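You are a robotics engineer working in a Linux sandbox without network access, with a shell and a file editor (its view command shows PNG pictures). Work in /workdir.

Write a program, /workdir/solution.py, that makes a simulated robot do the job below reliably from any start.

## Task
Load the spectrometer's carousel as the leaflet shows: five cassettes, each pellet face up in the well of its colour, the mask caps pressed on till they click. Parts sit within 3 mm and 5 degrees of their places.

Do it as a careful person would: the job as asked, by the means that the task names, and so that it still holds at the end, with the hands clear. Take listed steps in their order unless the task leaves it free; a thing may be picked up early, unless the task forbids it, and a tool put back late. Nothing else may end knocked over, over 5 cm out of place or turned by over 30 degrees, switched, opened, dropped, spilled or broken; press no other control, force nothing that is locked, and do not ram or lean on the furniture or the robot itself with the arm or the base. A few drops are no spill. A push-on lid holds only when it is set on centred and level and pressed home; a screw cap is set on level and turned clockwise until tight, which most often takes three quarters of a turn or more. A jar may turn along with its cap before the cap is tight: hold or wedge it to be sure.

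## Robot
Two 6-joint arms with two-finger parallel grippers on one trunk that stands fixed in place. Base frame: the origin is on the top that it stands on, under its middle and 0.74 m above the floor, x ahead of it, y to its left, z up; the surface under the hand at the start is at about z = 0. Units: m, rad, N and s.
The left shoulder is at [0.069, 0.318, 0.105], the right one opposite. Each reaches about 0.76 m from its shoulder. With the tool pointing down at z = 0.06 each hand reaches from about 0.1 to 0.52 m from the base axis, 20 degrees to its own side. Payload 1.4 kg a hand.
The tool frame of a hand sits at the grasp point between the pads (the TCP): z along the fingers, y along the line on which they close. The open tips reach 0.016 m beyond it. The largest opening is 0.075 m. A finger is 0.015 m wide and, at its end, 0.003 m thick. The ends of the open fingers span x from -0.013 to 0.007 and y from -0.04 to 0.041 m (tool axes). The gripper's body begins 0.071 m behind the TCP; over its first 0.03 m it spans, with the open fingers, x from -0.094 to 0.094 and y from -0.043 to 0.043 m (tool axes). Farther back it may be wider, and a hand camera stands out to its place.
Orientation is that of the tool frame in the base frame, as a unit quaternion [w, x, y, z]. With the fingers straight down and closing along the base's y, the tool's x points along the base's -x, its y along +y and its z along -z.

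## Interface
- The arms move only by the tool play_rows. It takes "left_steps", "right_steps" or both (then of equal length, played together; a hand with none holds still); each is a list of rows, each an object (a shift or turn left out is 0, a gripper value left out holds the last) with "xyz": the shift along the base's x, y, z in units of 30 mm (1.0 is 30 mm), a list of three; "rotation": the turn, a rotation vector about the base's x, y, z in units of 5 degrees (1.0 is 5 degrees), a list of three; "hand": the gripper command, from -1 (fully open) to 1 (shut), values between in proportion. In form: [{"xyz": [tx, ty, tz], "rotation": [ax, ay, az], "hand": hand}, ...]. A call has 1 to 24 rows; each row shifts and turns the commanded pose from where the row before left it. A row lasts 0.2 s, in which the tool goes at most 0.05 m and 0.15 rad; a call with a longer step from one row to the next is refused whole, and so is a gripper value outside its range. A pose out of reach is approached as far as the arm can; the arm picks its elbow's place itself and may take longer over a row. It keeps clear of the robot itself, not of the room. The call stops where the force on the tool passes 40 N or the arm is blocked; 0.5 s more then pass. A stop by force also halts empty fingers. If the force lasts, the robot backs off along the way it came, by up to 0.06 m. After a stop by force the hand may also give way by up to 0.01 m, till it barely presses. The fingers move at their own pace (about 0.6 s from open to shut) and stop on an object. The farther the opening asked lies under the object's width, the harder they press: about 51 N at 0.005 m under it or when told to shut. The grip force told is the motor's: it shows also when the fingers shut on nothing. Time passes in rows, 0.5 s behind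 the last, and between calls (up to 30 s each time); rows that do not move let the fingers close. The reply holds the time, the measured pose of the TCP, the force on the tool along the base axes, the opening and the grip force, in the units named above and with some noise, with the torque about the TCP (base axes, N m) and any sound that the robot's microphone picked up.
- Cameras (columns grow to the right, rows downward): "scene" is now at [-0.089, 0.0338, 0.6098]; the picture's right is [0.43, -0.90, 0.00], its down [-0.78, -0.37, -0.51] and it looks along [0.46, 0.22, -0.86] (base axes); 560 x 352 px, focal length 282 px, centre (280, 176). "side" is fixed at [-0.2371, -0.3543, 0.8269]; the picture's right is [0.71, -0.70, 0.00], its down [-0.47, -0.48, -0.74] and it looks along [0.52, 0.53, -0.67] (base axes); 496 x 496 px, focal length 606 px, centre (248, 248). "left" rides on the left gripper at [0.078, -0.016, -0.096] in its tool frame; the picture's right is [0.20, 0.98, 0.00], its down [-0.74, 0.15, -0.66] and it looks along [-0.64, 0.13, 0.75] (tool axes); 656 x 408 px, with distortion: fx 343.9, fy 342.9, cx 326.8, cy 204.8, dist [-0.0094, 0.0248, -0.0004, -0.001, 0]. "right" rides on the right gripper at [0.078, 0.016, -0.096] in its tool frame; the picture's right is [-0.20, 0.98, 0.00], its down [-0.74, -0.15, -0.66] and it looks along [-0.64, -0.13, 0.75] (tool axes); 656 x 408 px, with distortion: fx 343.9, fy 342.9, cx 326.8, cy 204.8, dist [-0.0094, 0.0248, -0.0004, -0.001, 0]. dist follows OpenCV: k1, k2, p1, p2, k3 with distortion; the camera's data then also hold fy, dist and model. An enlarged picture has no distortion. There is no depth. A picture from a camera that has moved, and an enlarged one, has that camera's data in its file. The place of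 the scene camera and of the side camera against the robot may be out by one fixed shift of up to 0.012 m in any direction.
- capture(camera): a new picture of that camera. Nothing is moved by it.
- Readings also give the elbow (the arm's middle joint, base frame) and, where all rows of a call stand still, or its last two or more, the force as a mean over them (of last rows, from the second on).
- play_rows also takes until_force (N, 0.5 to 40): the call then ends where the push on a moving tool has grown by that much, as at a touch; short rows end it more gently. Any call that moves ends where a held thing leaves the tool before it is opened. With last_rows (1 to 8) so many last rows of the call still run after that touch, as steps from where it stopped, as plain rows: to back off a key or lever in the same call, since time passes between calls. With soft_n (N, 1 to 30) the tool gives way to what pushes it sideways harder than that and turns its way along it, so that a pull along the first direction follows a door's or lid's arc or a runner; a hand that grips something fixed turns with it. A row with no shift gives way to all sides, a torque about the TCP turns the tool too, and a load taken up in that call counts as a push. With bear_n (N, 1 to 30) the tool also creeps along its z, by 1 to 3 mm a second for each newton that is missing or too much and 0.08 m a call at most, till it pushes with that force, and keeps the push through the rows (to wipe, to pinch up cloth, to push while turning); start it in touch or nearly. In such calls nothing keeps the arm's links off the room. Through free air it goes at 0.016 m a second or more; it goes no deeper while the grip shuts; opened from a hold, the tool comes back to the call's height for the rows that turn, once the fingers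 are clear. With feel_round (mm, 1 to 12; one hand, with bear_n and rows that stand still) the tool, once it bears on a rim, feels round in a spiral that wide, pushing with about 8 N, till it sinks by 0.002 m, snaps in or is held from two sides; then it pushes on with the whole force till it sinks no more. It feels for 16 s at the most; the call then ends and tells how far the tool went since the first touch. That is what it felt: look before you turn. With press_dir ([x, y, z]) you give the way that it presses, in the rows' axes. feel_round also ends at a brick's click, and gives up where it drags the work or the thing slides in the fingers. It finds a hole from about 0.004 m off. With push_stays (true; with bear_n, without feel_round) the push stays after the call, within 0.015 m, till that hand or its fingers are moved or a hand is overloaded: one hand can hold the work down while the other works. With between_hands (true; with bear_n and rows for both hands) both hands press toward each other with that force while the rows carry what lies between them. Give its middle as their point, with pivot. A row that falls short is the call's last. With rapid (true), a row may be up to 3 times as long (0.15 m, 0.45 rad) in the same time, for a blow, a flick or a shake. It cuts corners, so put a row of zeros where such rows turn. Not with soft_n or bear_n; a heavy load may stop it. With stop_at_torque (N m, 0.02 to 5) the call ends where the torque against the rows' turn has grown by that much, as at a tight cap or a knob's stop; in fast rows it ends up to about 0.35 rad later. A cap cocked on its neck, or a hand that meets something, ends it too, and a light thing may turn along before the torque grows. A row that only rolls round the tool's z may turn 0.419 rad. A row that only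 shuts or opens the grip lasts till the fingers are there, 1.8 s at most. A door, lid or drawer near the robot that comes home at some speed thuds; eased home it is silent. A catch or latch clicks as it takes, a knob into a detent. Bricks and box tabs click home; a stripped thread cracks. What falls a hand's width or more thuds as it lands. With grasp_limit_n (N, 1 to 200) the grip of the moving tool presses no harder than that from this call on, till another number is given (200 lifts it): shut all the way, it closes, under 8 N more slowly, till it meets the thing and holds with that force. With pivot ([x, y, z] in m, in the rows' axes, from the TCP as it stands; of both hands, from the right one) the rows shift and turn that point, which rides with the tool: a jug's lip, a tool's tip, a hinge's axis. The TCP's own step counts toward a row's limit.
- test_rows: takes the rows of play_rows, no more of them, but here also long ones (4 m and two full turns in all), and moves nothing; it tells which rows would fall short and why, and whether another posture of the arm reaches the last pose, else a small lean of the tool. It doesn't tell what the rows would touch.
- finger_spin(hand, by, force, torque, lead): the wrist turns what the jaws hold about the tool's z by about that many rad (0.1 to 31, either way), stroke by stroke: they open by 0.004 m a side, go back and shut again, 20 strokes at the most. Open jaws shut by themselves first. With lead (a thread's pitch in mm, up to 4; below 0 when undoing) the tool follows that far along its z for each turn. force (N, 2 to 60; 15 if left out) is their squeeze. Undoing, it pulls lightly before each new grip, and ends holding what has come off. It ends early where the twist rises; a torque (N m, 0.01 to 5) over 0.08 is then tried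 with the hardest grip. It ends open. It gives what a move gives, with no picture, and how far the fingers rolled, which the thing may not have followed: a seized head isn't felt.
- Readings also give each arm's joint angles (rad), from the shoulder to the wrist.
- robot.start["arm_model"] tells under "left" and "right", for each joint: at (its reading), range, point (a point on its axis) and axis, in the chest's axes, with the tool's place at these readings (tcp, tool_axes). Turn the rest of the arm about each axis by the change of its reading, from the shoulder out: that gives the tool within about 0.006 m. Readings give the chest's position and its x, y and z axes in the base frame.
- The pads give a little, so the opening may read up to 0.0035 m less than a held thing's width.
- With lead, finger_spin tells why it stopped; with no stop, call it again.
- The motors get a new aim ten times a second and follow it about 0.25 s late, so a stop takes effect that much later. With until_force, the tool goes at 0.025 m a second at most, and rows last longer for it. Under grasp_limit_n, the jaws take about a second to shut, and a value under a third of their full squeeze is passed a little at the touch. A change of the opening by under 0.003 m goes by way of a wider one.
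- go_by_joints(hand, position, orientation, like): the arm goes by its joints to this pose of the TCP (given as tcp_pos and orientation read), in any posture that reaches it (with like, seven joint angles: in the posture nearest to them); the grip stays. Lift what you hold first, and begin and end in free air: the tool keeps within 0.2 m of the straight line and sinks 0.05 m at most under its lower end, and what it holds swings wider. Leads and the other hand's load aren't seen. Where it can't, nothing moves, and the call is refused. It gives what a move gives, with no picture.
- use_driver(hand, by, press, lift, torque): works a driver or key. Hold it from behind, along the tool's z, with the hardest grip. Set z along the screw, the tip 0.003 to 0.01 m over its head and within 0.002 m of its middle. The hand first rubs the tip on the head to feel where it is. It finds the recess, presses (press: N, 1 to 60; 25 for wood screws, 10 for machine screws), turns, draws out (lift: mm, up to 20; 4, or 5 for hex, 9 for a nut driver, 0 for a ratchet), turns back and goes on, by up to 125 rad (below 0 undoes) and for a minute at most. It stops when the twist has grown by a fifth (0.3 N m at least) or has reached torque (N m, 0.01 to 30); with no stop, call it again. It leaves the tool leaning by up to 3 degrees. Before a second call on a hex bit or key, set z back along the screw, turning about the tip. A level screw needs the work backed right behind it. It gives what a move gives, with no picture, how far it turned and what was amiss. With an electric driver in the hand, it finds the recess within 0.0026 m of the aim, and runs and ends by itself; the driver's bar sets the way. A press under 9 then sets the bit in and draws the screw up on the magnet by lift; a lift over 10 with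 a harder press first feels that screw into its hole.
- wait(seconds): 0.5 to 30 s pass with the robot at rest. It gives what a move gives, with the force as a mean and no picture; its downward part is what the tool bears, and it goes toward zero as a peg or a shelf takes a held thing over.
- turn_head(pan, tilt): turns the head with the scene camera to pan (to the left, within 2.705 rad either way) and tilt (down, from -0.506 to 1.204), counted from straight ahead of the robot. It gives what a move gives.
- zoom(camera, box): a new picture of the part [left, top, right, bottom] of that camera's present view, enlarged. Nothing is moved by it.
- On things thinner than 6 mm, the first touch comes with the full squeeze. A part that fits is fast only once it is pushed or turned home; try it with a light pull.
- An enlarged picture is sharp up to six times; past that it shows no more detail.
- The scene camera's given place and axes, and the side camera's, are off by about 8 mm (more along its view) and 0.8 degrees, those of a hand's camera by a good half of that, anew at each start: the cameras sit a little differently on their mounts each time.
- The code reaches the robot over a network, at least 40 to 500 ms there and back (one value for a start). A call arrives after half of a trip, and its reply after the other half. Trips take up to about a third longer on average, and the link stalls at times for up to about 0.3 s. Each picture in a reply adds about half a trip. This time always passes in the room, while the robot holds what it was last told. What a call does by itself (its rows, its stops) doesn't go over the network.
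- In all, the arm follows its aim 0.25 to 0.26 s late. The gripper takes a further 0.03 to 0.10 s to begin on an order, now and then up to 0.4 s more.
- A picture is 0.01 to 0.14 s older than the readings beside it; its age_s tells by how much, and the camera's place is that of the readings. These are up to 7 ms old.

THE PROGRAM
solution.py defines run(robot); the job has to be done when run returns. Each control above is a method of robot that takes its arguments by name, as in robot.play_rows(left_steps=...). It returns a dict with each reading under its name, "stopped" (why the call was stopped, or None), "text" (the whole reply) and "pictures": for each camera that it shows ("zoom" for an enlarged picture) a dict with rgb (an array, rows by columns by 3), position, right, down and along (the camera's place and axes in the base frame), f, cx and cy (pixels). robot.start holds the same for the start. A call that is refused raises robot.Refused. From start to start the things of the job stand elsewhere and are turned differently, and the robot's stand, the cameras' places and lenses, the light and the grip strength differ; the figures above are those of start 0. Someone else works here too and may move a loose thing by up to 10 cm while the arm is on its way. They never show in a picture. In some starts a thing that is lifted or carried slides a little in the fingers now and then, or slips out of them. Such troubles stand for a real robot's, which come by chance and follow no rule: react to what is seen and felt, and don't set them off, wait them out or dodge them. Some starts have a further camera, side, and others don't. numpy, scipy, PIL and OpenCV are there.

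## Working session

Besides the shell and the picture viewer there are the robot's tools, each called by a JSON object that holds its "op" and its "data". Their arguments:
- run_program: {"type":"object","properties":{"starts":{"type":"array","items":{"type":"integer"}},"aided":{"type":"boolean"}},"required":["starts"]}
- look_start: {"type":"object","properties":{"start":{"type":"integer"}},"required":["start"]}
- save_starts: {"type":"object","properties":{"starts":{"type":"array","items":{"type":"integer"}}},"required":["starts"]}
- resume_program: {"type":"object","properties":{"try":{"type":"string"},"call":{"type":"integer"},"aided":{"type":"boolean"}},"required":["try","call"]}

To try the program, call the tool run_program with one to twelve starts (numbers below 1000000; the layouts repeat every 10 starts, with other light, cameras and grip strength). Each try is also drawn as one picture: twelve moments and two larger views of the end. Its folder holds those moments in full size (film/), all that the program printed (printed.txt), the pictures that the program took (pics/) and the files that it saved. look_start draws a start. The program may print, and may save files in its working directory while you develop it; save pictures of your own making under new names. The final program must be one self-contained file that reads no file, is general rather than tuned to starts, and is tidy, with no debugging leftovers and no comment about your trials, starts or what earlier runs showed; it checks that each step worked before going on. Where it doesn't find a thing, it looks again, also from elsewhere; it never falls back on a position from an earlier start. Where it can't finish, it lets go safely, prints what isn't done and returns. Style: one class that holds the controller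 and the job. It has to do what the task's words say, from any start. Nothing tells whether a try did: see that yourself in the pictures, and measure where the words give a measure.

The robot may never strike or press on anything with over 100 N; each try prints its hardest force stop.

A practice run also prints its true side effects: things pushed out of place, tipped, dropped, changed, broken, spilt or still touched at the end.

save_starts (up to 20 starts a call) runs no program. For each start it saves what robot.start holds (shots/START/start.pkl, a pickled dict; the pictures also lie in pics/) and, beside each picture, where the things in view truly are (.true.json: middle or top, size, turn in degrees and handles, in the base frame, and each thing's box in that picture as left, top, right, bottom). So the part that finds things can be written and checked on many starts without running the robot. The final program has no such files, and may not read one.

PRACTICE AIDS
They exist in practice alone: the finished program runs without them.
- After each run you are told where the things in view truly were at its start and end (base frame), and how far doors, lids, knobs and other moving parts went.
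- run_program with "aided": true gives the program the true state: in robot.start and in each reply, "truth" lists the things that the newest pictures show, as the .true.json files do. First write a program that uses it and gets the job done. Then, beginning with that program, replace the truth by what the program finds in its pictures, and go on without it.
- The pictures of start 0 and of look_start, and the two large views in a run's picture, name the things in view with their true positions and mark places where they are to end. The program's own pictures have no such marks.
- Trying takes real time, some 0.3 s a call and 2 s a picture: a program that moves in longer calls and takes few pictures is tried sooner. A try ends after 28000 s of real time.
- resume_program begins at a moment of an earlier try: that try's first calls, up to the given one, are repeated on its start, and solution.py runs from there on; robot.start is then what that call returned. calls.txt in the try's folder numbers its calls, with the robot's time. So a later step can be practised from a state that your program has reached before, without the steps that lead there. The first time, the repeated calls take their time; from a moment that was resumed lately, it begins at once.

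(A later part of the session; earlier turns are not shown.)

View /workdir/runs/045_start76/film.png

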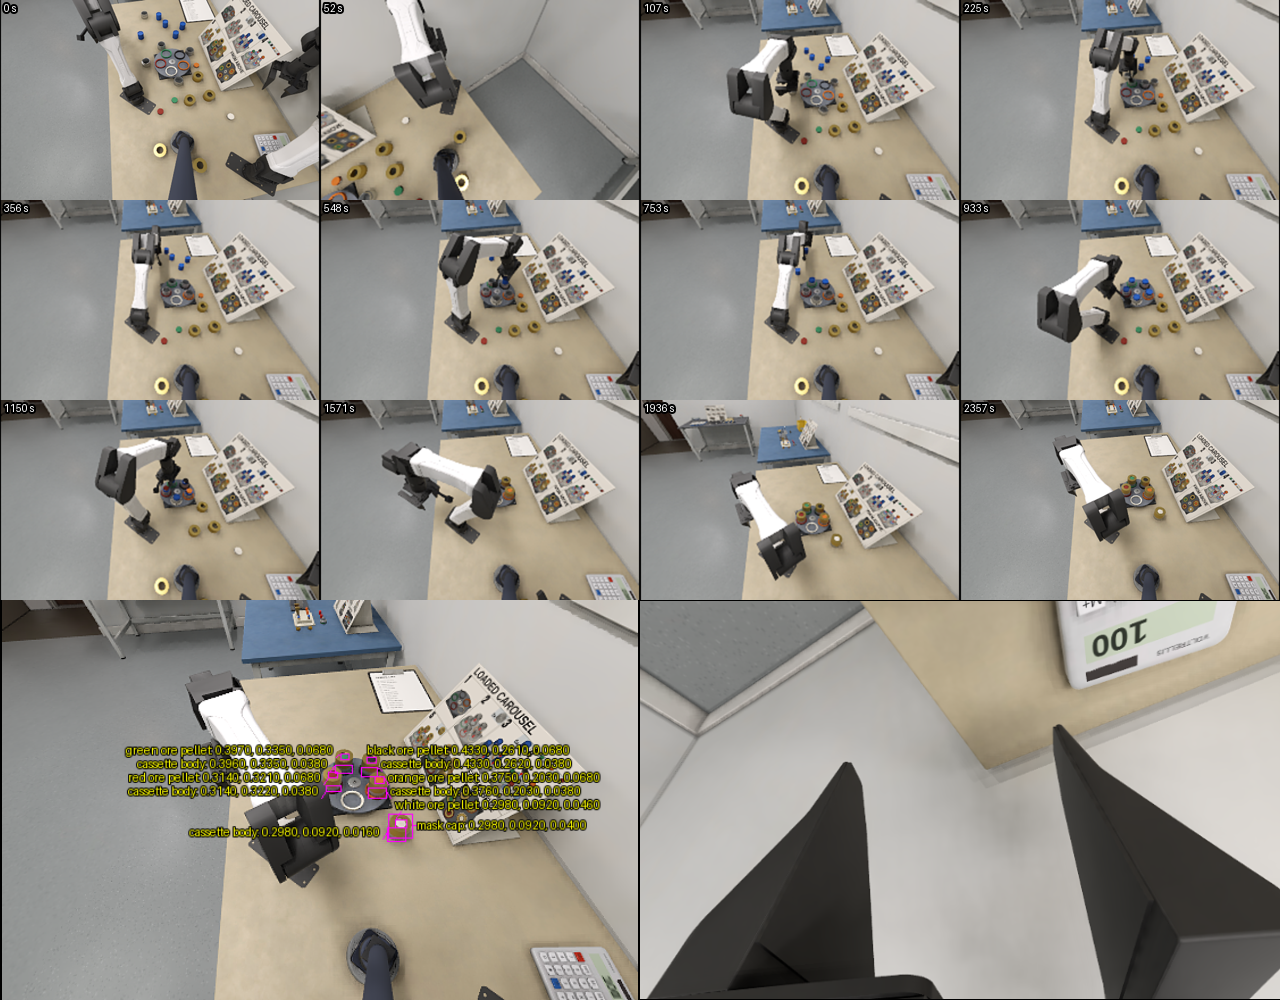

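```bash
cd /workdir/dev; cat src/d_map.py
```

```text
    # ---------------------------------------------------------------- the map and its filter

    def foot(self, thing):
        return np.r_[self.state[thing.slot], thing.height]

    def top(self, thing):
        return self.foot(thing) + KINDS[thing.kind].height * thing.axis

    def ground(self, thing):
        """The point under a thing's middle on what it rests on."""
        x, y, _, low, _ = self.cylinder(thing)
        return np.array([x, y, low])

    @staticmethod
    def foot_over(kind, ground, axis):
        """Where a thing's foot is when it rests over a point with its axis so."""
        form = KINDS[kind]
        return ground + half_height(form, axis[2]) * UP - form.height / 2 * axis

    def set_down(self, thing, foot, spread, axis=UP):
        """Enters a thing in the map at a place that is known within a spread."""
        if thing.slot is None:
            thing.slot = slice(len(self.state), len(self.state) + 2)
            self.state, self.spread = np.pad(self.state, (0, 2)), np.pad(self.spread, (0, 2))
        self.state[thing.slot], thing.height, thing.axis, thing.perched = foot[:2], foot[2], axis, False
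        self.spread[thing.slot], self.spread[:, thing.slot] = 0, 0
        self.spread[thing.slot, thing.slot] = np.eye(2) * spread ** 2
        self.forget(thing)
        self.things.append(thing)

    def new_thing(self, fit, colour, foot, spread, axis):
        thing = Record(slot=None, kind=fit.kind, colour=colour, well=None, score=1, fit=fit, stack=[],
                       failures=0, jammed=False, clicked=False, fallen=fit.kind in self.tumbled)
        self.set_down(thing, foot, spread, axis)
        return thing

    def forget(self, thing):
        if thing in self.things:
            self.things.remove(thing)

    def loose(self, kind):
        return [thing for thing in self.things if thing.kind == kind and thing.well is None]

    def sensitivity(self, view, point, slot):
        """How a point's seeming place moves with the filter's state; with no slot it rides with the tool."""
        arm = point - view.eye
        rows = np.zeros((3, len(self.state)))
        block = rows[:, BLOCK[view.camera]]
        block[:] = np.cross(arm, view.turns).T - view.shifts.T
        if slot is None:
            block[:, :MOUNT_SHIFT.start] = block[:, MOUNT_TURN.stop:] = 0
        else:
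            rows[:2, slot] = np.eye(2)
        return rows

    def correct(self, view, expected, seen, spread, slot=None, probe=False):
        """Takes in where a point was seen, unless that is too far off; tells how far, in deviations."""
        rows = self.sensitivity(view, expected, slot)
        cross = self.spread @ rows.T
        weights = np.linalg.inv(1.005 * rows @ cross + spread)
        surprise = np.sqrt((seen - expected) @ weights @ (seen - expected))
        if surprise < GATE and not probe:
            self.state += cross @ weights @ (seen - expected)
            self.spread -= cross @ weights @ cross.T
            self.spread = (self.spread + self.spread.T) / 2
            self.place_view(view)
        return surprise

    def begin_view(self, view):
        """Renews the errors that change from pose to pose and works out what each does to the camera."""
        block = BLOCK[view.camera]
        drift = np.arange(72)[block][DRIFT if view.camera in SIDE else TILT]
        fresh = ARM_SPREAD[DRIFT] if view.camera in SIDE else SCENE_SPREAD[TILT]
        kept = 0.0
        if view.camera in SIDE and self.last_view[view.camera]:
            kept = 0.95 * np.exp(-norm(view.joints - self.last_view[view.camera].joints) / 0.5)
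        self.state[drift] *= kept
        self.spread[drift] *= kept
        self.spread[:, drift] *= kept
        self.spread[drift, drift] += (1 - kept ** 2) * fresh ** 2
        self.last_view[view.camera] = view
        self.place_view(view)
        nudged = [self.camera_pose(view, self.state[block] + nudge) for nudge in 1e-6 * np.eye(block.stop - block.start)]
        view.shifts = np.array([eye - view.eye for eye, _ in nudged]) / 1e-6
        view.turns = Rotation.from_matrix([axes @ view.axes.T for _, axes in nudged]).as_rotvec() / 1e-6

    def cylinder(self, thing, pose=None):
        """An upright cylinder (x, y, radius, foot, top) round a thing, where the map has it or at a pose."""
        form, (foot, axis) = KINDS[thing.kind], pose or (self.foot(thing), thing.axis)
        middle, half = foot + form.height / 2 * axis, half_height(form, axis[2])
        return (*middle[:2], np.hypot(form.radius, form.height / 2 * norm(axis[:2])), middle[2] - half, middle[2] + half)

    def fixtures(self):
        """Cylinders round the robot's pole, the columns and plates of its arms, and the carousel."""
        found = [(0, 0, 0.052, 0, 0.045), (0, 0, 0.044, 0.04, 0.075)]
        found += [(0.01 - 0.3 * z, 0, 0.027, z - 0.015, z + 0.015) for z in np.arange(0.06, 0.55, 0.03)]
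        for arm in SIDE:
            x, y, _ = self.base(arm)
            found.append((x, y, 0.045, 0, 0.135))
            found += [(x + dx, y + dy, 0.014, 0, 0.006) for dx in (-0.024, 0, 0.024) for dy in np.linspace(-0.088, 0.088, 10)]
        wells = self.loose("well")
        if len(wells) == 5:
            centre = self.carousel()
            found += [(*centre[:2], DISC_RADIUS, 0, 0.022), (*centre[:2], 0.02, 0, 0.032)]
            red = unit(next(self.foot(well) for well in wells if well.colour == "red") - centre)
            for corner in turn(2, np.pi / 4 + np.arange(4) * np.pi / 2) @ red:
                found += [(*(centre + far * corner)[:2], (0.136 - far) * 0.72, 0, 0.012) for far in (0.1, 0.116, 0.127)]
        return found

    def obstacles(self, spared=()):
        return self.fixtures() + [self.cylinder(thing) for thing in self.things if thing not in spared]

    def around(self, part, spared=()):
        """The obstacles near a part, without those that it stands in or on."""
        foot, form = self.ground(part), KINDS[part.kind]
        return [(x, y, radius, low, top) for x, y, radius, low, top in self.obstacles([part, *spared])
                if np.hypot(x - foot[0], y - foot[1]) > 0.012 or top > foot[2] + form.hold + 0.004]

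    def carousel(self):
        return np.mean([self.foot(well) for well in self.loose("well")], 0)

    def arm_cylinders(self, arm):
        centres, radii = self.body(arm, self.joints(arm))
        return [(x, y, radius, z - radius, z + radius) for (x, y, z), radius in zip(centres, radii) if radius > 0.015] + \
               [(x, y, 0.03, z - 0.02, z + 0.02) for x, y, z in centres[radii == 0][::6]]

    def screens(self, view):
        """Cylinders that may hide things from a camera, apart from the things themselves."""
        found = [cylinder for cylinder in self.fixtures() if cylinder[4] > 0.015]
        for arm in SIDE:
            if arm != view.camera:
                found += self.arm_cylinders(arm)
            if self.held[arm]:
                pose = self.held_pose(arm, view.joints if arm == view.camera else None)
                found.append(np.add(self.cylinder(self.held[arm].part, pose), (0, 0, 0.002, -0.001, 0.001)))
        return found

    def held_pose(self, arm, joints=None):
        place, axes = self.pose(arm, joints)
        return place + axes @ self.held[arm].foot, axes @ self.held[arm].axis

    def match(self, view, thing):
        """Looks for a thing where it is expected. Returns its fit, if any, and how much of it should show."""
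        form, foot, top = KINDS[thing.kind], self.foot(thing), self.top(thing)
        depth = self.project(view, top)[1]
        if not 0.04 < depth < view.focal[0] * form.radius / 6.5:
            return None, 0
        points, _, _, shown = self.outline(view, thing.kind, foot, thing.axis)
        screens = view.screens + [self.cylinder(other) for other in self.things if other is not thing]
        if shown.mean() < 0.25 or (share := np.mean(shown & ~self.shadowed(view, points, screens))) < 0.25:
            return None, 0
        rows = self.sensitivity(view, top, thing.slot)
        spread = rows @ self.spread @ rows.T + np.eye(3) * 0.0005 ** 2
        unsure = 3 * np.sqrt(np.linalg.eigvalsh(view.axes[:, :2].T @ spread @ view.axes[:, :2])[1])
        within = unsure * view.focal[0] / depth
        vague = within > 2.5 * self.step_for(view, thing.kind, foot)
        if vague and share < 0.45:
            return None, 0
        fits = [self.fit(view, thing.kind, foot, thing.axis, screens)]
        if vague:
            normal = unit(np.linalg.solve(spread, view.eye - top))
            axes = np.unique(turn(2, np.radians([-12, -6, 0, 6, 12])) @ thing.axis, axis=0)
            fits += self.search(view, thing.kind, axes, self.ground(thing), normal, within, screens, most=3)
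        fits = [fit for fit in fits if fit and fit.quality > (0.42 if share > 0.6 and thing.axis[2] > 0.5 else 0.55)
                and self.colour_of(view, fit, screens, thing.colour) == thing.colour]
        for fit in fits:
            fit.screens, top = screens, foot + form.height * resting(fit.axis)
            fit.surprise = self.correct(view, top, fit.top, fit.spread, thing.slot, probe=True)
        fits = [fit for fit in fits if fit.surprise < GATE]
        plain = unsure < form.radius and view.focal[0] * form.radius / depth > 10 and unit(view.eye - top)[2] > 0.45
        return min(fits, key=lambda fit: fit.surprise ** 2 - 20 * fit.quality, default=None), share * plain

    def trace(self, view, thing):
        """Matches a thing at its place or, failing that, as if it had been nudged."""
        fit, share = self.match(view, thing)
        if not fit and share > 0.5 and not thing.well:
            self.spread[thing.slot, thing.slot] += np.eye(2) * NUDGE ** 2
            fit, _ = self.match(view, thing)
            if not fit or fit.quality < 0.65:
                self.spread[thing.slot, thing.slot] -= np.eye(2) * NUDGE ** 2
                return None, share
        return fit, share

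    def observe(self, view, discover=()):
        """Corrects the map with a picture, drops what has gone and enters new things of the given kinds."""
        self.begin_view(view)
        view.seen, missed = [], []
        tracked = [thing for thing in self.things if not thing.perched and (not thing.well or thing is thing.well.stack[-1])]
        for thing in sorted(tracked, key=lambda thing: (thing.colour == "plain", norm(self.foot(thing) - view.eye))):
            self.spread[thing.slot, thing.slot] += np.eye(2) * (ROLLING * norm(thing.axis[:2])) ** 2
            fit, share = self.trace(view, thing)
            if fit:
                thing.score, thing.fit, thing.axis = min(thing.score + 1, 4), fit, resting(fit.axis)
                self.correct(view, self.top(thing), fit.top, fit.spread, thing.slot)
                view.seen.append(thing)
            elif share > 0.5 and not thing.stack:
                missed.append((thing, share))
        for thing, share in missed:
            face = self.circle(self.top(thing), KINDS[thing.kind].face, thing.axis)
            if not thing.well:
                thing.score -= 4 if self.sample(view, view.table, face).sum() > 27 and thing.kind != "well" else share > 0.85
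            elif thing.kind == "pellet" and self.tinted(self.sample(view, view.tone, face), "support").sum() > 30:
                thing.score = 0
            if thing.score <= 0 and view.seen:
                self.lose(thing)
        for kind in discover:
            self.discover(view, kind)
        self.map_table(view, bool(discover) and view.focus is None)

    def unseat(self, part):
        if part.well:
            part.well.stack.remove(part)
            part.well = None
            self.tumbled.add(part.kind)

    def lose(self, thing):
        self.unseat(thing)
        self.forget(thing)
        self.suspect(self.foot(thing))

    def suspect(self, place, radius=0.12):
        """Has the table round a place searched again before the job goes on."""
        self.doubt += bump(place, radius)
        self.search_until = max(self.search_until, self.searches + 3)

    def on_carousel(self, point):
        return len(self.loose("well")) == 5 and norm((point - self.carousel())[:2]) < DISC_RADIUS

    def strays(self, view, kind):
        """The places where patches of a part's size and colour, which nothing known accounts for, would lie."""
        form = KINDS[kind]
        mask = np.uint8(~view.table & (view.covered == 0) & (kind == "pellet" or self.tinted(view.tone, kind)))
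        known = [self.cylinder(thing) for thing in self.things if thing.kind == kind]
        for x, y, radius, low, top in known if kind in ("support", "cap") else self.obstacles() + view.screens:
            pixels, depth = self.project(view, np.vstack([self.circle(np.array([x, y, z]), radius) for z in (low, top)]))
            if depth.min() > 0.02:
                cv2.fillConvexPoly(mask, cv2.convexHull(np.int32(pixels)), 0)
        *_, boxes, middles = cv2.connectedComponentsWithStats(cv2.morphologyEx(mask, cv2.MORPH_OPEN, np.ones((5, 5))))
        for area, pixel in zip(boxes[1:, 4], middles[1:]):
            ray = view.axes @ np.r_[(pixel - view.centre) / view.focal, 1]
            depth = (view.eye[2] - form.radius) / max(-ray[2], 1e-6)
            ground = view.eye + depth * ray - form.radius * UP
            share = area * (depth / view.focal[0]) ** 2 / (form.radius * (2 * form.height + form.radius))
            if 0.25 < share < 2.2 and self.inland[self.cell(ground)] < -0.02:
                yield ground, 0.01 * view.focal[0] / depth

    def sightings(self, view, kind, ground):
        """What a picture shows of a kind at the height of some ground; a part that has fallen may lie any way up."""
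        fits = self.search(view, kind, [UP], ground)
        if kind in self.fallen_kinds():
            for place, within in self.strays(view, kind):
                if view.camera in SIDE:
                    self.clues += bump(place, 0.025)
                    fits += self.search(view, kind, LYING, place, within=within, most=3)
                else:
                    self.suspect(place, 0.03)
            if view.camera in SIDE:
                fits += self.search(view, kind, [-UP], ground)
        fits = (self.refit(view, fit, fallen=kind in self.tumbled) for fit in fits
                if fit.quality >= 0.5 and fit.shown >= 0.35 + 0.25 * abs(fit.axis[2]))
        return sorted(filter(None, fits), key=lambda fit: -fit.quality)

    def credible(self, view, fit):
        """Whether a fit is good enough for a new thing; the odder its pose, the more is asked of it."""
        spare = fit.quality - (0.63 if fit.kind == "pellet" else 0.54)
        held = [self.cylinder(hold.part, self.held_pose(arm)) for arm, hold in self.held.items() if hold]
        if self.shadowed(view, fit.top[None], held).any():
            return False
        if fit.axis[2] < 0.5 and (spare < 0.08 or self.inland[self.cell((fit.foot + fit.top) / 2)] > -0.02):
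            return False
        room = 0.25 if abs(fit.axis[2]) > 0.5 else 0.6 if fit.kind == "pellet" else 0.1
        return spare > 0 and (fit.kind == "well" or self.table_around(view, fit) > room)

    def discover(self, view, kind):
        form, ground = KINDS[kind], (kind == "well") * KINDS["well"].seat * UP
        for fit in self.sightings(view, kind, ground):
            colour, axis = self.colour_of(view, fit), resting(fit.axis)
            if not colour or not self.credible(view, fit):
                continue
            level = self.foot_over(kind, ground, axis)[2] + form.height * axis[2]
            top = view.eye + (fit.top - view.eye) * (view.eye[2] - level) / (view.eye - fit.top)[2]
            middle = top - form.height / 2 * axis
            rivals = [thing for thing in self.things if thing.kind == kind and thing.colour == colour != "plain"
                      or norm((self.ground(thing) - middle)[:2]) < 0.8 * (form.radius + KINDS[thing.kind].radius)]
            if any(thing.well or thing.stack or thing.score > 1 or thing.fit.quality > fit.quality - 0.05
                   for thing in rivals):
                continue
            thing, fit.screens = self.new_thing(fit, colour, top - form.height * axis, 0.1, axis), ()
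            if self.correct(view, self.top(thing), fit.top, fit.spread, thing.slot) >= GATE:
                rivals = [thing]
            view.seen.append(thing)
            for rival in rivals:
                self.forget(rival)

    def perch(self, kind, middles, axes, cylinders):
        """For each of many poses, the height at which a part's middle is when it has come down on some cylinders."""
        form, (x, y, radius, _, top) = KINDS[kind], np.float32(cylinders).T
        rim, along = self.circle(0, form.radius, axes[:, None])[:, ::4], form.height / 2 * axes[:, None]
        shell = np.hstack([share * rim + end * along for share, end in ((1, -1), (1, 0), (1, 1), (0.5, -1), (0.5, 1))])
        east, north = np.float32(np.moveaxis(middles[:, None, :2] + shell[..., :2], -1, 0)[..., None])
        return ((top * ((east - x) ** 2 + (north - y) ** 2 < radius ** 2)).max(-1) - shell[..., 2]).max(-1)

    def tinted_in(self, views, kind, points, screens):
        """Which points have a kind's colour in most of the pictures that show them."""
        votes = np.zeros(len(points))
        for view in views:
            shown = self.open_at(view, self.project(view, points)[0]) & ~self.shadowed(view, points, screens)
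            tint = cv2.blur(np.float32((kind == "pellet" or self.tinted(view.tone, kind)) & ~view.table), (9, 9))
            votes[shown] += np.where(self.sample(view, tint, points[shown]) > 0.4, 1, -1)
        return votes > 0

    def open_seats(self, kind):
        return [self.foot(well)[:2] for well in self.loose("well") if len(well.stack) == ORDER.index(kind)]

    def rummage(self, views, kind, centre, radius):
        """The middles and axes, the best first, with which a part within a circle fits several pictures.

        Random poses are laid on what is known to be there; the best of them are varied, less and less.
        """
        form, seats, random = KINDS[kind], self.open_seats(kind), np.random.default_rng(self.searches)
        solid = [(x, y, girth, low, top) for x, y, girth, low, top in [(*centre[:2], radius, 0, 0), *self.obstacles()]
                 if norm((x, y) - centre[:2]) < radius + girth + 0.03 and top < 0.09]
        twins = [(self.foot(thing) + self.top(thing)) / 2 for thing in self.things if thing.kind == kind]
        hollow = [(*where, min(top, form.seat) if any(norm(where[:2] - seat) < 0.01 for seat in seats) else top)
                  for *where, top in solid]

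        def apart(middles):
            return norm(middles[:, None] - np.reshape(twins, (-1, 3))).min(1, initial=1) > max(0.9 * form.height, form.radius)

        def merit(middles, axes, blur):
            sunk = self.perch(kind, middles, axes, hollow) - np.minimum(0.008, 0.003 + 0.02 * norm(axes[:, :2]))
            middles[:, 2] = middles[:, 2].clip(np.maximum(sunk, half_height(form, axes[:, 2]) - 0.002),
                                               self.perch(kind, middles, axes, solid) + 0.002)
            steps = [min(8, blur * self.step_for(view, kind, centre + 0.03 * UP)) for view in views]
            return apart(middles) * sum(self.agreement(view, kind, middles - form.height / 2 * axes, axes, step)
                                        for view, step in zip(views, steps))

        middles = random.uniform((*(centre[:2] - radius), 0), (*(centre[:2] + radius), 0.1), (200000, 3))
        middles = middles[(norm((middles - centre)[:, :2]) < radius) & apart(middles)]
        middles = np.resize(middles[self.tinted_in(views, kind, middles, solid)], (20000, 3))
        axes = unit(random.normal(size=middles.shape) * random.choice([(1, 1, 1), (1, 1, 0.1), (1, 1, 8)], len(middles)))
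        for blur, kept, stray in ((2, 500, 0.003), (2, 400, 0.002), (1, 250, 0.002), (1, 200, 0.0013),
                                  (1, 100, 0.001), (1, 50, 0.0005), (1, 6, 0.0)):
            order = np.argsort(-np.concatenate([merit(middles[k:k + 500], axes[k:k + 500], blur)
                                                for k in range(0, len(axes), 500)]))
            niches = np.rint(np.c_[middles / 0.012, axes * 2.5 * (stray > 0.001)][order])
            best = order[np.sort(np.unique(niches, axis=0, return_index=True)[1])[:kept]]
            brood = np.tile(best, 4000 // kept if stray else 1)
            changes = random.normal(size=(2, len(brood), 3)) * stray * (np.arange(len(brood)) >= len(best))[:, None]
            middles, axes = middles[brood] + changes[0], unit(axes[brood] + changes[1] / form.radius)
            axes[len(best)::7] *= -1
        return zip(middles, axes)

    def discover_perched(self, views, kind, centre, radius):
        """Enters a part that lies anyhow on or against other things within a circle, if the pictures agree on it."""
        form, screens, found = KINDS[kind], [self.cylinder(thing) for thing in self.things], []
        seated = [(np.r_[seat, form.seat + form.height / 2], way) for seat in self.open_seats(kind) for way in (UP, -UP)]
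        for middle, axis in [*seated, *self.rummage(views, kind, centre, radius)]:
            if kind == "pellet" and sum(self.face_votes(view, middle, axis, view.screens + screens) for view in views) < 0:
                axis = -axis
            foot, colour = middle - form.height / 2 * axis, self.spare_colours(middle)[0] if kind == "pellet" else "plain"
            fits = [(self.fit(view, kind, foot, axis, view.screens + screens), view) for view in views]
            fits = [fit for fit, view in fits if fit and norm((fit.foot + fit.top) / 2 - middle) < 0.006
                    and self.colour_of(view, fit, view.screens + screens, colour) == colour]
            evidence = sum(fit.shown * (fit.quality - 0.45) for fit in fits)
            if evidence > 0.3 and len(fits) > 1:
                found.append(Record(fit=fits[0], colour=colour, foot=foot, axis=axis, cost=-evidence))
        if best := cheapest(found):
            self.new_thing(best.fit, best.colour, best.foot, 0.002, best.axis).perched = True

    def map_table(self, view, searched):
        """Notes where the picture shows bare table, and lowers the doubt wherever it was searched."""
        pixels, depth = self.project(view, GROUND)
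        cells = np.nonzero((depth > 0.05) & (depth < view.focal[0] / 450) & self.open_at(view, pixels, 8))
        table = cv2.morphologyEx(np.uint8(view.table), cv2.MORPH_OPEN, np.ones((9, 9), np.uint8))
        bare = self.sample(view, table, GROUND[cells]) > 0
        hidden = self.shadowed(view, GROUND[cells], view.screens + [self.cylinder(thing) for thing in self.things])
        self.votes[cells] = np.clip(self.votes[cells] + np.where(bare, 1, -0.6 * ~hidden), -2, 3)
        self.bare[cells] = self.votes[cells] > 0
        self.clues[cells] *= np.where(bare, 0.5, 1)
        if searched:
            self.doubt[cells] *= np.where(bare, 0.02, np.where(hidden, 0.9, 0.2))
        unknown = cv2.morphologyEx(np.uint8(~self.bare & ~self.taken() & ~self.near_base()), cv2.MORPH_OPEN,
                                   cv2.getStructuringElement(cv2.MORPH_ELLIPSE, (9, 9)))
        self.table = np.zeros_like(unknown)
        cv2.fillConvexPoly(self.table, cv2.convexHull(cv2.findNonZero(np.uint8(self.bare))), 1)
        self.inland, self.off_table = depth_in(unknown), depth_in(unknown > self.table)

    def taken(self):
        """The cells that known things stand on."""
        mask = np.zeros(self.bare.shape, np.uint8)
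        for x, y, radius, foot, _ in self.obstacles():
            if foot < 0.03:
                cv2.circle(mask, [int(at) for at in self.cell(np.array([x, y]))[::-1]], int(radius / CELL), 1, -1)
        return mask > 0

    def near_base(self):
        return np.minimum(*(self.polar(arm, GROUND)[1] for arm in SIDE)) < 0.23

    @staticmethod
    def cell(points):
        at = np.clip(np.rint((points[..., :2] - GROUND[0, 0, :2]) / CELL), 0, np.array(GROUND.shape[:2]) - 1)
        return tuple(np.moveaxis(at.astype(int), -1, 0))

    def find_fingertips(self, views):
        """Ties the hand's camera to its fingertips, which stay dark in every picture."""
        view, dark = views[-1], np.max([view.tone[..., 2] for view in views], 0) < -0.75
        place, axes = self.pose(view.camera, view.joints)
        for side in (-1, 1):
            tip = place + axes @ (FINGERTIP * (1, side, 1))
            pixel, depth = self.project(view, tip)
            left, top = np.int32(pixel) - 40
            count, labels, boxes, _ = cv2.connectedComponentsWithStats(np.uint8(dark[top:top + 90, left:left + 80]))
            fingers = [k for k in range(1, count) if boxes[k, 1] > 0 and boxes[k, 1] + boxes[k, 3] == 90]
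            if fingers:
                rows, columns = np.nonzero(labels == max(fingers, key=lambda k: boxes[k, 4]))
                end = rows < rows.min() + 4
                found = np.array([left + columns[end].mean(), top + rows[end].mean() - 1.5])
                ray = view.axes @ np.r_[(found - view.centre) / view.focal, 1]
                self.correct(view, tip, view.eye + depth * ray, np.eye(3) * 0.0004 ** 2 + np.outer(ray, ray))

    def picture(self, camera, box=None):
        reply = self.robot.zoom(camera=camera, box=box) if box else self.robot.capture(camera=camera)
        return self.view_of(camera, reply["pictures"]["zoom" if box else camera])

    def look(self, camera, discover=(), box=None, focus=None):
        """Takes a picture into the map; with a focus, new things are sought only round that point."""
        view = self.picture(camera, box)
        view.focus = focus
        self.observe(view, discover)
        return view
```

```bash
cd /workdir/dev; awk '{n=substr($1,2)+0; if(n>=1070 && n<=1260) print}' ../runs/045_start76/trace.txt | cut -c1-200
```

```text
[1070 v149]   look left seen 1 new [] lost [] missing []
[1070 v149]   sight [6.  6.1 0. ] q 0.93 truth[158.  -4.  15.] tilt 0
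[1071 v149]   settle [ 1.9 -1.6  0.9] -> [ 1.9 -1.6  0.9] in 0
[1073 v149]   settle [ 0.8 -4.2 -0.4] -> [-0.5  0.1 -0. ] in 1
[1075 v149]   held w 53.8 foot err [-0.4  0.   0.2]
[1075 v149] INSERT cap white well[295.1 253.3]
[1075 v149]   lookouts [array([-0. , -0. , 50.7]), array([ 43.2, -16.2,  50.7]), array([-26.3, -14.5,  90.7])] 0.2s
[1080 v150]   look left seen 4 new [] lost [] missing []
[1080 v150]   hold dfoot [ 0.5  0.1 -0.5] daxis [-0.3  0.   0.2] at [296.1 253.8 117.3] truth[301. 251. 117.] tilt 1
[1081 v150]   settle [-0.4 -0.  -3.4] -> [ 0.1 -0.2 -0.1] in 0
[1082 v150]   entered [-1.5  0.3 15.8] (mouth 21)
[1085 v150]   settle [ 1.  -1.1 -1.9] -> [ 0.4 -0.3  0.1] in 2
[1086 v150]   entered [-0.5 -0.5  3.2] (mouth 8)
[1086 v150]   before press: snapped False body truth[302. 241.  38.] tilt 0
[1089 v150]    ~ play_rows ['heard: snap']
[1089 v150]   seated [-1.2 -0.6 -0.1] snap True F [0.3, 0.5, 8.3] truth[302. 241.  61.] tilt 0
[1093 v151]   look left seen 6 new [] lost [] missing []
[1093 v151]   check off [ 2.  -8.8] lean [0.1 0. ] q 0.93 truth[302. 241.  62.] tilt 0
[1093 v151] RECOVER RuntimeError: the cap in the white well doesn't sit right
[1094 v151] PICK left cap[297.  244.5] cost 0.9 lean 0.50 open 69 q [-15. -20. 134.  41.  -5. -11.]
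[1094 v151]   lookouts [array([-0. ,  0. , 37.6]), array([-30. ,   1.6,  77.6]), array([ -1.8, -35. ,  77.6])] 0.1s
[1099 v152]   look left seen 7 new [] lost [] missing []
[1099 v152]   sight [-0.   0.2  0. ] q 0.94 truth[302. 241.  62.] tilt 0
[1100 v152]   settle [1.7 0.5 0. ] -> [1.7 0.5 0. ] in 0
[1102 v152]   settle [ 2.8 -0.9  0.5] -> [-0.2 -0.3  0.1] in 1
[1105 v152]   held w 53.6 foot err [-0.3  0.   0.3]
[1105 v152] INSERT cap white well[295.  253.3]
[1105 v152]   lookouts [array([-0. , -0. , 50.7]), array([-26.3, -14.5,  90.7]), array([ 43.2, -16.2,  50.7])] 0.2s
[1110 v153]   look left seen 2 new [] lost [] missing []
[1115 v154]   look left seen 3 new [] lost [] missing []
[1120 v155]   look left seen 3 new [] lost [] missing []
[1120 v155]   hold dfoot [ 0.9  0.1 -0.4] daxis [-0.3 -0.   0.2] at [329.5 238.1 107.3] truth[334. 235. 108.] tilt 2
[1120 v155] RECOVER RuntimeError: the pellet of the white well isn't seen
[1121 v155] INSERT cap white well[295.  253.2]
[1121 v155]   lookouts [array([-0. , -0. , 50.7]), array([-26.3, -14.5,  90.7]), array([ 43.2, -16.2,  50.7])] 0.2s
[1126 v156]   look left seen 2 new [] lost [] missing []
[1131 v157]   look left seen 3 new [] lost [] missing []
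[1136 v158]   look left seen 4 new [] lost [] missing []
[1136 v158]   hold dfoot [ 0.3 -0.1 -0.3] daxis [ 0.  0. -0.] at [333.3 236.3 116.5] truth[339. 233. 117.] tilt 1
[1143 v158]   settle [-4.1  0.4 -3.4] -> [-0.2 -0.  -0.1] in 6
[1144 v158]   entered [-1.2  0.8 14.3] (mouth 21)
[1154 v158]   settle [-1.8  0.3 -5.1] -> [-0.2  0.7  0. ] in 9
[1155 v158]   entered [-1.1 -0.6  3.1] (mouth 8)
[1155 v158]   before press: snapped False body truth[301. 241.  41.] tilt 0
[1164 v158]   seated [0.3 0.2 0.5] snap False F [-2.4, 0.4, 3.6] truth[302. 241.  62.] tilt 0
[1164 v158] RECOVER RuntimeError: the cap didn't go home
[1165 v158] ASIDE
[1165 v158]   spot [280. 110.   0.] axis [0. 0. 1.] fall 0.00 lean 0.50 0.4s
[1170 v159]   look left seen 2 new [] lost [] missing []
[1176 v160]   look left seen 1 new [] lost [] missing []
[1176 v160] PICK left cap[292.6  97.3] cost 0.6 lean 0.50 open 69 q [-39.  -2. 131.  25.   1.   0.]
[1176 v160]   lookouts [array([-0.,  0., 46.]), array([-23.1,  19.2,  86. ]), array([  0.7, -46.1,  46. ])] 0.1s
[1181 v161]   look left seen 2 new [] lost [] missing []
[1186 v162]   look left seen 2 new [] lost [] missing []
[1191 v163]   look left seen 0 new [] lost [] missing []
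[1191 v163] RECOVER RuntimeError: a cap isn't where it was
[1192 v163] EXPLORE ['cap']
[1198 v164]   look left seen 2 new [] lost [] missing ['cap']
[1198 v164] EXPLORE ['cap']
[1203 v165]   look left seen 2 new [] lost [] missing ['cap']
[1203 v165] EXPLORE ['cap']
[1210 v166]   look left seen 0 new [] lost [] missing ['cap']
[1210 v166] EXPLORE ['cap']
[1210 v166] OVERLOOK [290.  90.   0.] 45
[1217 v167]   look left seen 3 new [] lost [] missing ['cap']
[1222 v168]   look left seen 1 new [] lost [] missing ['cap']
[1227 v169]   look left seen 3 new [] lost [] missing ['cap']
[1232 v170]   look left seen 4 new [] lost [] missing ['cap']
[1237 v171]   look left seen 0 new [] lost [] missing ['cap']
[1237 v171]   perched cap in 5 views: [] 7s
[1237 v171] EXPLORE ['cap']
[1237 v171] OVERLOOK [359.4 277.8  22. ] 140
[1243 v172]   look left seen 7 new [] lost [] missing ['cap']
[1248 v173]   look left seen 7 new [] lost [] missing ['cap']
[1253 v174]   look left seen 7 new [] lost [] missing ['cap']
[1258 v175]   look left seen 8 new [] lost [] missing ['cap']
```

```bash
cd /workdir/dev; cat src/a_head.py src/b_model.py
```

```text
"""Loads the spectrometer's carousel in the leaflet's order: bodies, supports, pellets, mask caps.

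Every thing is found by fitting its outline to the edges in a picture. One Kalman filter holds the
places of the things together with the errors of the arms and cameras, so each picture also
calibrates the robot. Lengths are in metres, angles in radians; the table top is z = 0.
"""
from itertools import islice, product
from types import SimpleNamespace as Record

import cv2
import numpy as np
from scipy.spatial.transform import Rotation

UP = np.array([0.0, 0.0, 1.0])

# The arms. Joints: swing, shoulder, elbow, wrist pitch, wrist yaw, roll.
SIDE = {"left": 1, "right": -1}
FOOT = {arm: np.array([0.06, 0.3 * side, 0.0]) for arm, side in SIDE.items()}
LINKS = ((2, (0.02, 0, 0.105)), (1, (0, 0, 0.264)), (1, (-0.06, 0, 0.245)),
         (1, (0, 0, 0.074)), (0, (0, 0, 0)), (2, (0.044, 0, 0.1663)))
LINK_RADII = np.array([40, 40, 40, 40, 40, 40, 40, 40, 50, 62, 62, 52, 40, 40, 40]) / 1000
LOWER = np.array([-2.53, -1.49, 0.55, -1.49, -1.49, -2.01])
UPPER = np.array([2.53, 2.01, 3.0, 1.49, 1.49, 2.01])
STIFFNESS = np.array([80.0, 80.0, 80.0, 10.0, 10.0, 10.0])
LAG = np.array([0.007, 0.005, 0.006, 0.018, 0.016, 0.011])
LAG_PER_LOAD = np.array([0.0, 0.0027, 0.0024, 0.0, 0.0, 0.0])
SWING, SHOULDER = np.eye(6)[:2]
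FOLDED = np.array([0.0, -0.62, 2.08, 1.42, 0.0, 0.0])
WIDEST = 0.075
PAD = np.array([-0.003, 0.0, 0.016])
FINGERTIP = np.array([0.005, 0.039, 0.016])
LEANS = np.arange(-0.6, 1.05, 0.1)
HEADINGS = np.radians(np.arange(-150, 151, 10))
CRUISE = 0.058
STEADY_ELBOW = 0.72

# The robot's own guard: balls (x, y, z, radius) on one side of the hand, the first two on its finger, are
# kept from rods (end, end, radius) in the pole and the feet.
GUARDED = np.array([(-6, 0, -9, 24), (-9, 7, -61, 32), (-78, 44, -73, 31), (-5, 33, -72, 18),
                    (-44, 0, -110, 40), (-44, 0, -160, 38)]) / 1000
OWN_PARTS = [((0.03, 0, 0), (-0.166, 0, 0.55), 0.016), ((0, 0, 0.02), (0, 0, 0.024), 0.047)]
OWN_PARTS += [(foot + (0, -0.072, 0.044), foot + (0, 0.072, 0.044), 0.03) for foot in FOOT.values()]
OWN_PARTS += [(foot, foot + 0.105 * UP, 0.025) for foot in FOOT.values()]

# What the filter holds for each camera, with the spread expected before any picture.
SHIFT, TILT, MOUNT_SHIFT, MOUNT_TURN = slice(0, 3), slice(3, 6), slice(6, 9), slice(9, 12)
OFFSET, FLEX, DRIFT = slice(12, 18), slice(18, 24), slice(24, 30)
ARM_SPREAD = np.r_[0.015, 0.015, 0.006, 0.012, 0.012, 0.0, 0.004, 0.004, 0.006, [0.01] * 3,
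                   0.02, 0.012, 0.012, 0.05, 0.05, 0.05, 0.0, 0.001, 0.001, 0.015, 0.015, 0.0,
                   0.002, 0.001, 0.001, 0.002, 0.002, 0.002]
SCENE_SPREAD = np.r_[0.002, 0.002, 0.008, 0.002, 0.002, 0.002, 0.006, 0.006, 0.01, [0.012] * 3]
GATE = 4.5
BLOCK = {"left": slice(0, 30), "right": slice(30, 60), "scene": slice(60, 72)}

# The map of bare table.
CELL = 0.01
GROUND = np.dstack(np.meshgrid(np.arange(-0.75, 1.05, CELL), np.arange(-1.25, 1.25, CELL), [0.0],
                               indexing="ij"))


def shape(radius, height, circles, under=None, wall=(), chamfer=0.0, **more):
    """A round thing, with points on its edges as seen from above and, turned over, from below.

    Circles are (radius, height, side): 0 on top, 1 outside, -1 inside; its rim is the first.
    """
    spans = {0: np.arange(0, 360, 10), 1: np.arange(-80, 81, 10), -1: np.arange(120, 241, 10)}
    flank = np.linspace(*wall) if wall else np.zeros(0)
    r, z, angle, side, flank = np.moveaxis([
        [(r, z, np.radians(angle), side, 0) for r, z, side in edges for angle in spans[side]]
        + [(radius, z, 0, 0, hand) for z in heights for hand in (-1, 1)]
        for edges, heights in ((circles, flank), (under or circles, height - flank))], -1, 0)
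    return Record(radius=radius, height=height, edges=np.array([r, z, chamfer * (z == chamfer)]), angle=angle[0],
                  side=side[0], flank=flank[0], rim=np.arange(r.shape[1]) < 36, **more)


# face: radius at which the colour shows; hold: height of the fingertips on the part; drag: the push
# (N) under which it slides without tipping; entries and seat: heights of its foot in the carousel
# where it meets a guide and where it rests.
KINDS = {
    "well": shape(0.033, 0.008, [(0.033, 0.008, 0), (0.0285, 0.008, 0), (0.0265, 0.006, -1), (0.033, 0.0, 1)],
                  face=0.031, seat=0.022),
    "body": shape(0.026, 0.032, [(0.02255, 0.032, 0), (0.02085, 0.032, 0), (0.026, 0.0241, 1), (0.026, 0.002, 1)],
                  [(0.0244, 0.032, 0), (0.0244, 0.032, 0), (0.026, 0.0079, 1), (0.02255, 0.0, 1)],
                  (0.004, 0.022, 5), 0.002, face=0.0217, hold=0.011, drag=0.4, entries=[0.030], seat=0.022),
    "support": shape(0.01945, 0.039, [(0.01945, 0.039, 0), (0.01745, 0.039, 0), (0.01945, 0.0025, 1)],
                     [(0.01945, 0.0365, 0), (0.017, 0.039, 0), (0.01945, 0.0, 1)],
                     (0.005, 0.036, 9), 0.0025, face=0.008, hold=0.0295, drag=1.0, entries=[0.054], seat=0.026),
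    "pellet": shape(0.0157, 0.0107, [(0.0157, 0.0107, 0), (0.0158, 0.0054, 1)], [(0.0158, 0.0107, 0), (0.0157, 0.0, 1)],
                    (0.006, 0.01, 2), face=0.008, hold=0.0035, drag=6.0, entries=[0.065], seat=0.062),
    "cap": shape(0.0273, 0.0306, [(0.0273, 0.0306, 0), (0.0146, 0.0306, 0), (0.0273, 0.0008, 1)],
                 [(0.0273, 0.0306, 0), (0.0248, 0.0306, 0), (0.0273, 0.0, 1)],
                 (0.003, 0.028, 7), face=0.021, hold=0.012, drag=2.0, entries=[0.067, 0.054], seat=0.046),
}
ORDER = ("body", "support", "pellet", "cap")
PITCH_RADIUS, DISC_RADIUS, HEAP_RADIUS = 0.07, 0.108, 0.14
LYING = [np.array([np.cos(angle), np.sin(angle), 0.0]) for angle in np.radians(np.arange(0, 360, 8))]
ROLLING, NUDGE = 0.006, 0.005
PATIENCE = 36

# Redness, yellowness and brightness against the table's.
TONES = {"green": (-0.72, 0.16, -0.17), "black": (-0.03, -0.16, -1.15), "orange": (0.45, 0.56, -0.22),
         "white": (-0.06, -0.13, 0.33), "red": (0.74, -0.03, -0.9)}


def norm(vectors):
    return np.linalg.norm(vectors, axis=-1)


def unit(vectors):
    return vectors / (norm(vectors)[..., None] + 1e-12)


def wrapped(angle):
    return (angle + np.pi) % (2 * np.pi) - np.pi


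def from_rod(points, start, end):
    """The distances of points from a straight piece between two ends."""
    along = np.subtract(end, start)
    share = ((points - start) * along).sum(-1) / (along * along).sum(-1)
    return norm(points - start - share.clip(0, 1)[..., None] * along)


def depth_in(cells):
    """How far each cell of the map lies within a set of them; outside, it is negative."""
    inside, outside = (cv2.distanceTransform(np.uint8(mask), cv2.DIST_L2, 5) for mask in (cells != 0, cells == 0))
    return CELL * (inside - outside)


def bump(place, radius):
    """A weight for each cell of the map that fades away round a place."""
    return np.exp(-(norm((GROUND - place)[..., :2]) / radius) ** 2)


def any_plan(plans):
    return next(filter(None, plans), None)


def cheapest(plans):
    return min(filter(None, plans), key=lambda plan: plan.cost, default=None)


def spin(vector):
    return Rotation.from_rotvec(vector).as_matrix()


def turn(axis, angle):
    """Rotation matrices about the x, y or z axis (0, 1, 2)."""
    matrix = np.zeros(np.shape(angle) + (3, 3))
    i, j = (axis + 1) % 3, (axis + 2) % 3
    matrix[..., axis, axis] = 1
    matrix[..., i, i] = matrix[..., j, j] = np.cos(angle)
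    matrix[..., j, i], matrix[..., i, j] = np.sin(angle), -np.sin(angle)
    return matrix


def attitude(heading, lean, roll=0.0):
    """Tool axes with the fingers leaning from straight down toward a heading."""
    return turn(2, heading) @ turn(1, np.pi - lean) @ turn(2, roll)


def folded(joints, share=1.0):
    """A posture drawn in toward the folded one, at the same swing."""
    return joints + share * (FOLDED - joints) * (1 - SWING)


def half_height(form, upward):
    """Half the height that a thing takes up when its axis has this upward part."""
    return form.height / 2 * abs(upward) + form.radius * np.sqrt(np.maximum(0.0, 1 - upward ** 2))


def resting(axis):
    """The nearest of the ways in which a thing's axis can point when it rests on the table."""
    return np.sign(axis[2]) * UP if abs(axis[2]) > 0.5 else unit(axis * (1, 1, 0))


def held_as(part, foot, axis, aside=False):
    """A part's place in a tool's frame, with the lean of the tool at which the part is upright."""
    axis = unit(axis * (1, 0, 1))
    return Record(part=part, foot=foot, axis=axis, lean=np.arctan2(-axis[0], -axis[2]), aside=aside)


def forward(joints):
    """The ends of the links, the TCP last, and the tool's axes, seen from the arm's foot."""
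    axes, place, places = np.eye(3), np.zeros(3), []
    for j, (axis, link) in enumerate(LINKS):
        axes = axes @ turn(axis, joints[..., j])
        place = place + axes @ link
        places.append(place)
    return np.stack(places, -2), axes


def inverse(place, axes):
    """The elbow-up joints for a tool pose seen from the arm's foot; NaN where there are none."""
    wrist = place - axes @ LINKS[5][1]
    swing = np.arctan2(wrist[..., 1], wrist[..., 0])
    local = turn(2, -swing) @ axes
    pitch = (np.arctan2(local[..., 0, 2], local[..., 2, 2]) + 1) % (2 * np.pi) - 1
    out = norm(wrist[..., :2]) - 0.02 - 0.074 * np.sin(pitch)
    high = wrist[..., 2] - 0.105 - 0.074 * np.cos(pitch)
    upper, fore = 0.264, np.hypot(0.06, 0.245)
    cosine = (out ** 2 + high ** 2 - upper ** 2 - fore ** 2) / (2 * upper * fore)
    bend = np.arccos(np.where(abs(cosine) <= 1, cosine, np.nan))
    shoulder = np.arctan2(out, high) - np.arctan2(fore * np.sin(bend), upper + fore * cosine)
    elbow = bend + np.arctan2(0.06, 0.245)
    return np.stack([swing, shoulder, elbow, pitch - shoulder - elbow,
                     -np.arcsin(np.clip(local[..., 1, 2], -1, 1)),
                     np.arctan2(local[..., 1, 0], local[..., 1, 1])], -1)


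def weight(joints):
    """Roughly the torque of the arm's own weight on each joint (N m)."""
    pitch, yaw = joints[..., 1:4].sum(-1), joints[..., 4]
    wrist = np.sin(pitch) * (0.4 + 0.65 * np.cos(yaw))
    elbow = wrist + 4.0 * np.sin(joints[..., 1] + joints[..., 2] - 0.24)
    shoulder = elbow + 7.5 * np.sin(joints[..., 1])
    return np.stack([0 * yaw, shoulder, elbow, wrist, 0.65 * np.cos(pitch) * np.sin(yaw), 0 * yaw], -1)


def finger_points(opening):
    """Points on the inner and outer faces of both fingers, in the tool's frame."""
    points = []
    for back in (0.0, 0.008, 0.018, 0.03, 0.044, 0.06, 0.076):
        width = 0.015 + 0.95 * back + 0.6 * max(0.0, back - 0.044)
        for x in np.linspace(0.005, 0.005 - width, 2 + int(width / 0.02)):
            points += [(x, opening / 2 + y, 0.016 - back) for y in (0.0, 0.003 + 0.33 * back)]
    return np.array(points), np.array(points) * (1, -1, 1)


class CarouselLoader:
    """The controller and the job."""

    def __init__(self, robot):
        self.robot, self.reading = robot, robot.start
        self.state = np.zeros(72)
        self.spread = np.diag(np.r_[ARM_SPREAD, ARM_SPREAD, SCENE_SPREAD] ** 2)
        self.things, self.shunned, self.calibrated, self.snapped = [], [], [], False
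        self.surveys, self.searches, self.search_until = 0, 0, 10
        self.tumbled, self.least_elbow, self.guard_margin = set(), STEADY_ELBOW, 0.0
        self.mount, self.command, self.table_tones = {}, {}, {camera: [] for camera in BLOCK}
        self.bare = (abs(GROUND[..., :2] - (0.18, 0)) < (0.1, 0.17)).all(-1)
        self.votes, self.table, self.inland, self.off_table, self.clues = np.zeros((5,) + self.bare.shape)
        self.doubt = np.ones(self.bare.shape)
        self.held, self.last_view = dict.fromkeys(SIDE), dict.fromkeys(SIDE)
        self.extra_lag = {arm: np.zeros((3, 6)) for arm in SIDE}
        for arm in SIDE:
            places, axes = forward(self.joints(arm))
            picture = robot.start["pictures"][arm]
            self.mount[arm] = (axes.T @ (picture["position"] - FOOT[arm] - places[-1]), axes.T @ self.axes_of(picture))

    # ---------------------------------------------------------------- the robot's true pose

    def joints(self, arm):
        read, sign = self.reading[arm + "_joint angles"], -SIDE[arm]
        return np.array([sign * read[0], read[1], read[3], read[4], sign * (read[5] - np.pi / 2), sign * read[6]])

    def chain(self, arm, joints, errors=None):
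        """Where the ends of the links and the tool's axes truly are at these readings."""
        errors = self.state[BLOCK[arm]] if errors is None else errors
        places, axes = forward(joints + errors[OFFSET] + errors[DRIFT] + errors[FLEX] * weight(joints))
        tilt = spin(errors[TILT])
        return FOOT[arm] + errors[SHIFT] + places @ tilt.T, tilt @ axes

    def base(self, arm):
        return FOOT[arm] + self.state[BLOCK[arm]][SHIFT]

    def polar(self, arm, points):
        """The bearing and the distance of points from an arm's base."""
        away = points - self.base(arm)
        return np.arctan2(away[..., 1], away[..., 0]), norm(away[..., :2])

    def pose(self, arm, joints=None, errors=None):
        places, axes = self.chain(arm, self.joints(arm) if joints is None else joints, errors)
        return places[..., -1, :], axes

    def solve(self, arm, place, axes):
        """The readings at which the tool truly has this pose; NaN where it is out of reach."""
        errors = self.state[BLOCK[arm]]
        tilt = spin(errors[TILT])
        unloaded = inverse((place - FOOT[arm] - errors[SHIFT]) @ tilt, tilt.T @ axes) - errors[OFFSET] - errors[DRIFT]
        joints = unloaded - errors[FLEX] * weight(unloaded - errors[FLEX] * weight(unloaded))
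        return np.where(((joints >= LOWER) & (joints <= UPPER)).all(-1, keepdims=True), joints, np.nan)

    def jacobian(self, arm, joints, point):
        """How a point that rides with the tool moves with each joint."""
        places, axes = self.pose(arm, joints + 1e-5 * np.eye(7, 6))
        points = places + axes @ point
        return (points[:6] - points[6]).T / 1e-5

    @staticmethod
    def hand_points(opening):
        """Balls (x, y, z, radius) that fill the hand, in the tool's frame."""
        fingers = np.pad(np.vstack(finger_points(opening)), ((0, 0), (0, 1)))
        palm = [(x, y, -0.073, 0.018) for x in (-0.085, -0.044, -0.003) for y in (-0.028, 0, 0.028)]
        motor = [(-0.044, 0, z, 0.034) for z in (-0.11, -0.14, -0.17)]
        stalk = [(x, 0, -0.12, 0.014) for x in (0.0, 0.03, 0.06)]
        return np.vstack([fingers, palm, motor, stalk])

    def body(self, arm, joints, opening=WIDEST, laden=True):
        """Balls that fill the hand, what it holds and, last, the links: their centres and radii."""
        places, axes = self.chain(arm, joints)
        balls = np.vstack([self.hand_points(opening), (0.091, -0.019 * SIDE[arm], -0.111, 0.019)])
        if self.held[arm] and laden:
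            hold, form = self.held[arm], KINDS[self.held[arm].part.kind]
            rim = self.circle(hold.foot, form.radius, hold.axis)[::3]
            balls = np.vstack([balls, np.pad([*rim, *(rim + form.height * hold.axis)], ((0, 0), (0, 1)))])
        centres = places[..., -1:, :] + balls[:, :3] @ np.swapaxes(axes, -1, -2)
        shares = np.linspace(1, 0.2, 5)[:, None]
        links = [places[..., j:j + 1, :] * (1 - shares) + places[..., j + 1:j + 2, :] * shares for j in (2, 1, 0)]
        return np.concatenate([centres, *links], -2), np.r_[balls[:, 3], LINK_RADII]

    def camera_pose(self, view, errors):
        if view.camera in SIDE:
            place, axes = self.pose(view.camera, view.joints, errors)
            eye, axes = place + axes @ self.mount[view.camera][0], axes @ self.mount[view.camera][1]
        else:
            eye, axes = view.given[0] + errors[SHIFT], spin(errors[TILT]) @ view.given[1]
        return eye + axes @ errors[MOUNT_SHIFT], axes @ spin(errors[MOUNT_TURN])

    def place_view(self, view):
        view.eye, view.axes = self.camera_pose(view, self.state[BLOCK[view.camera]])
```

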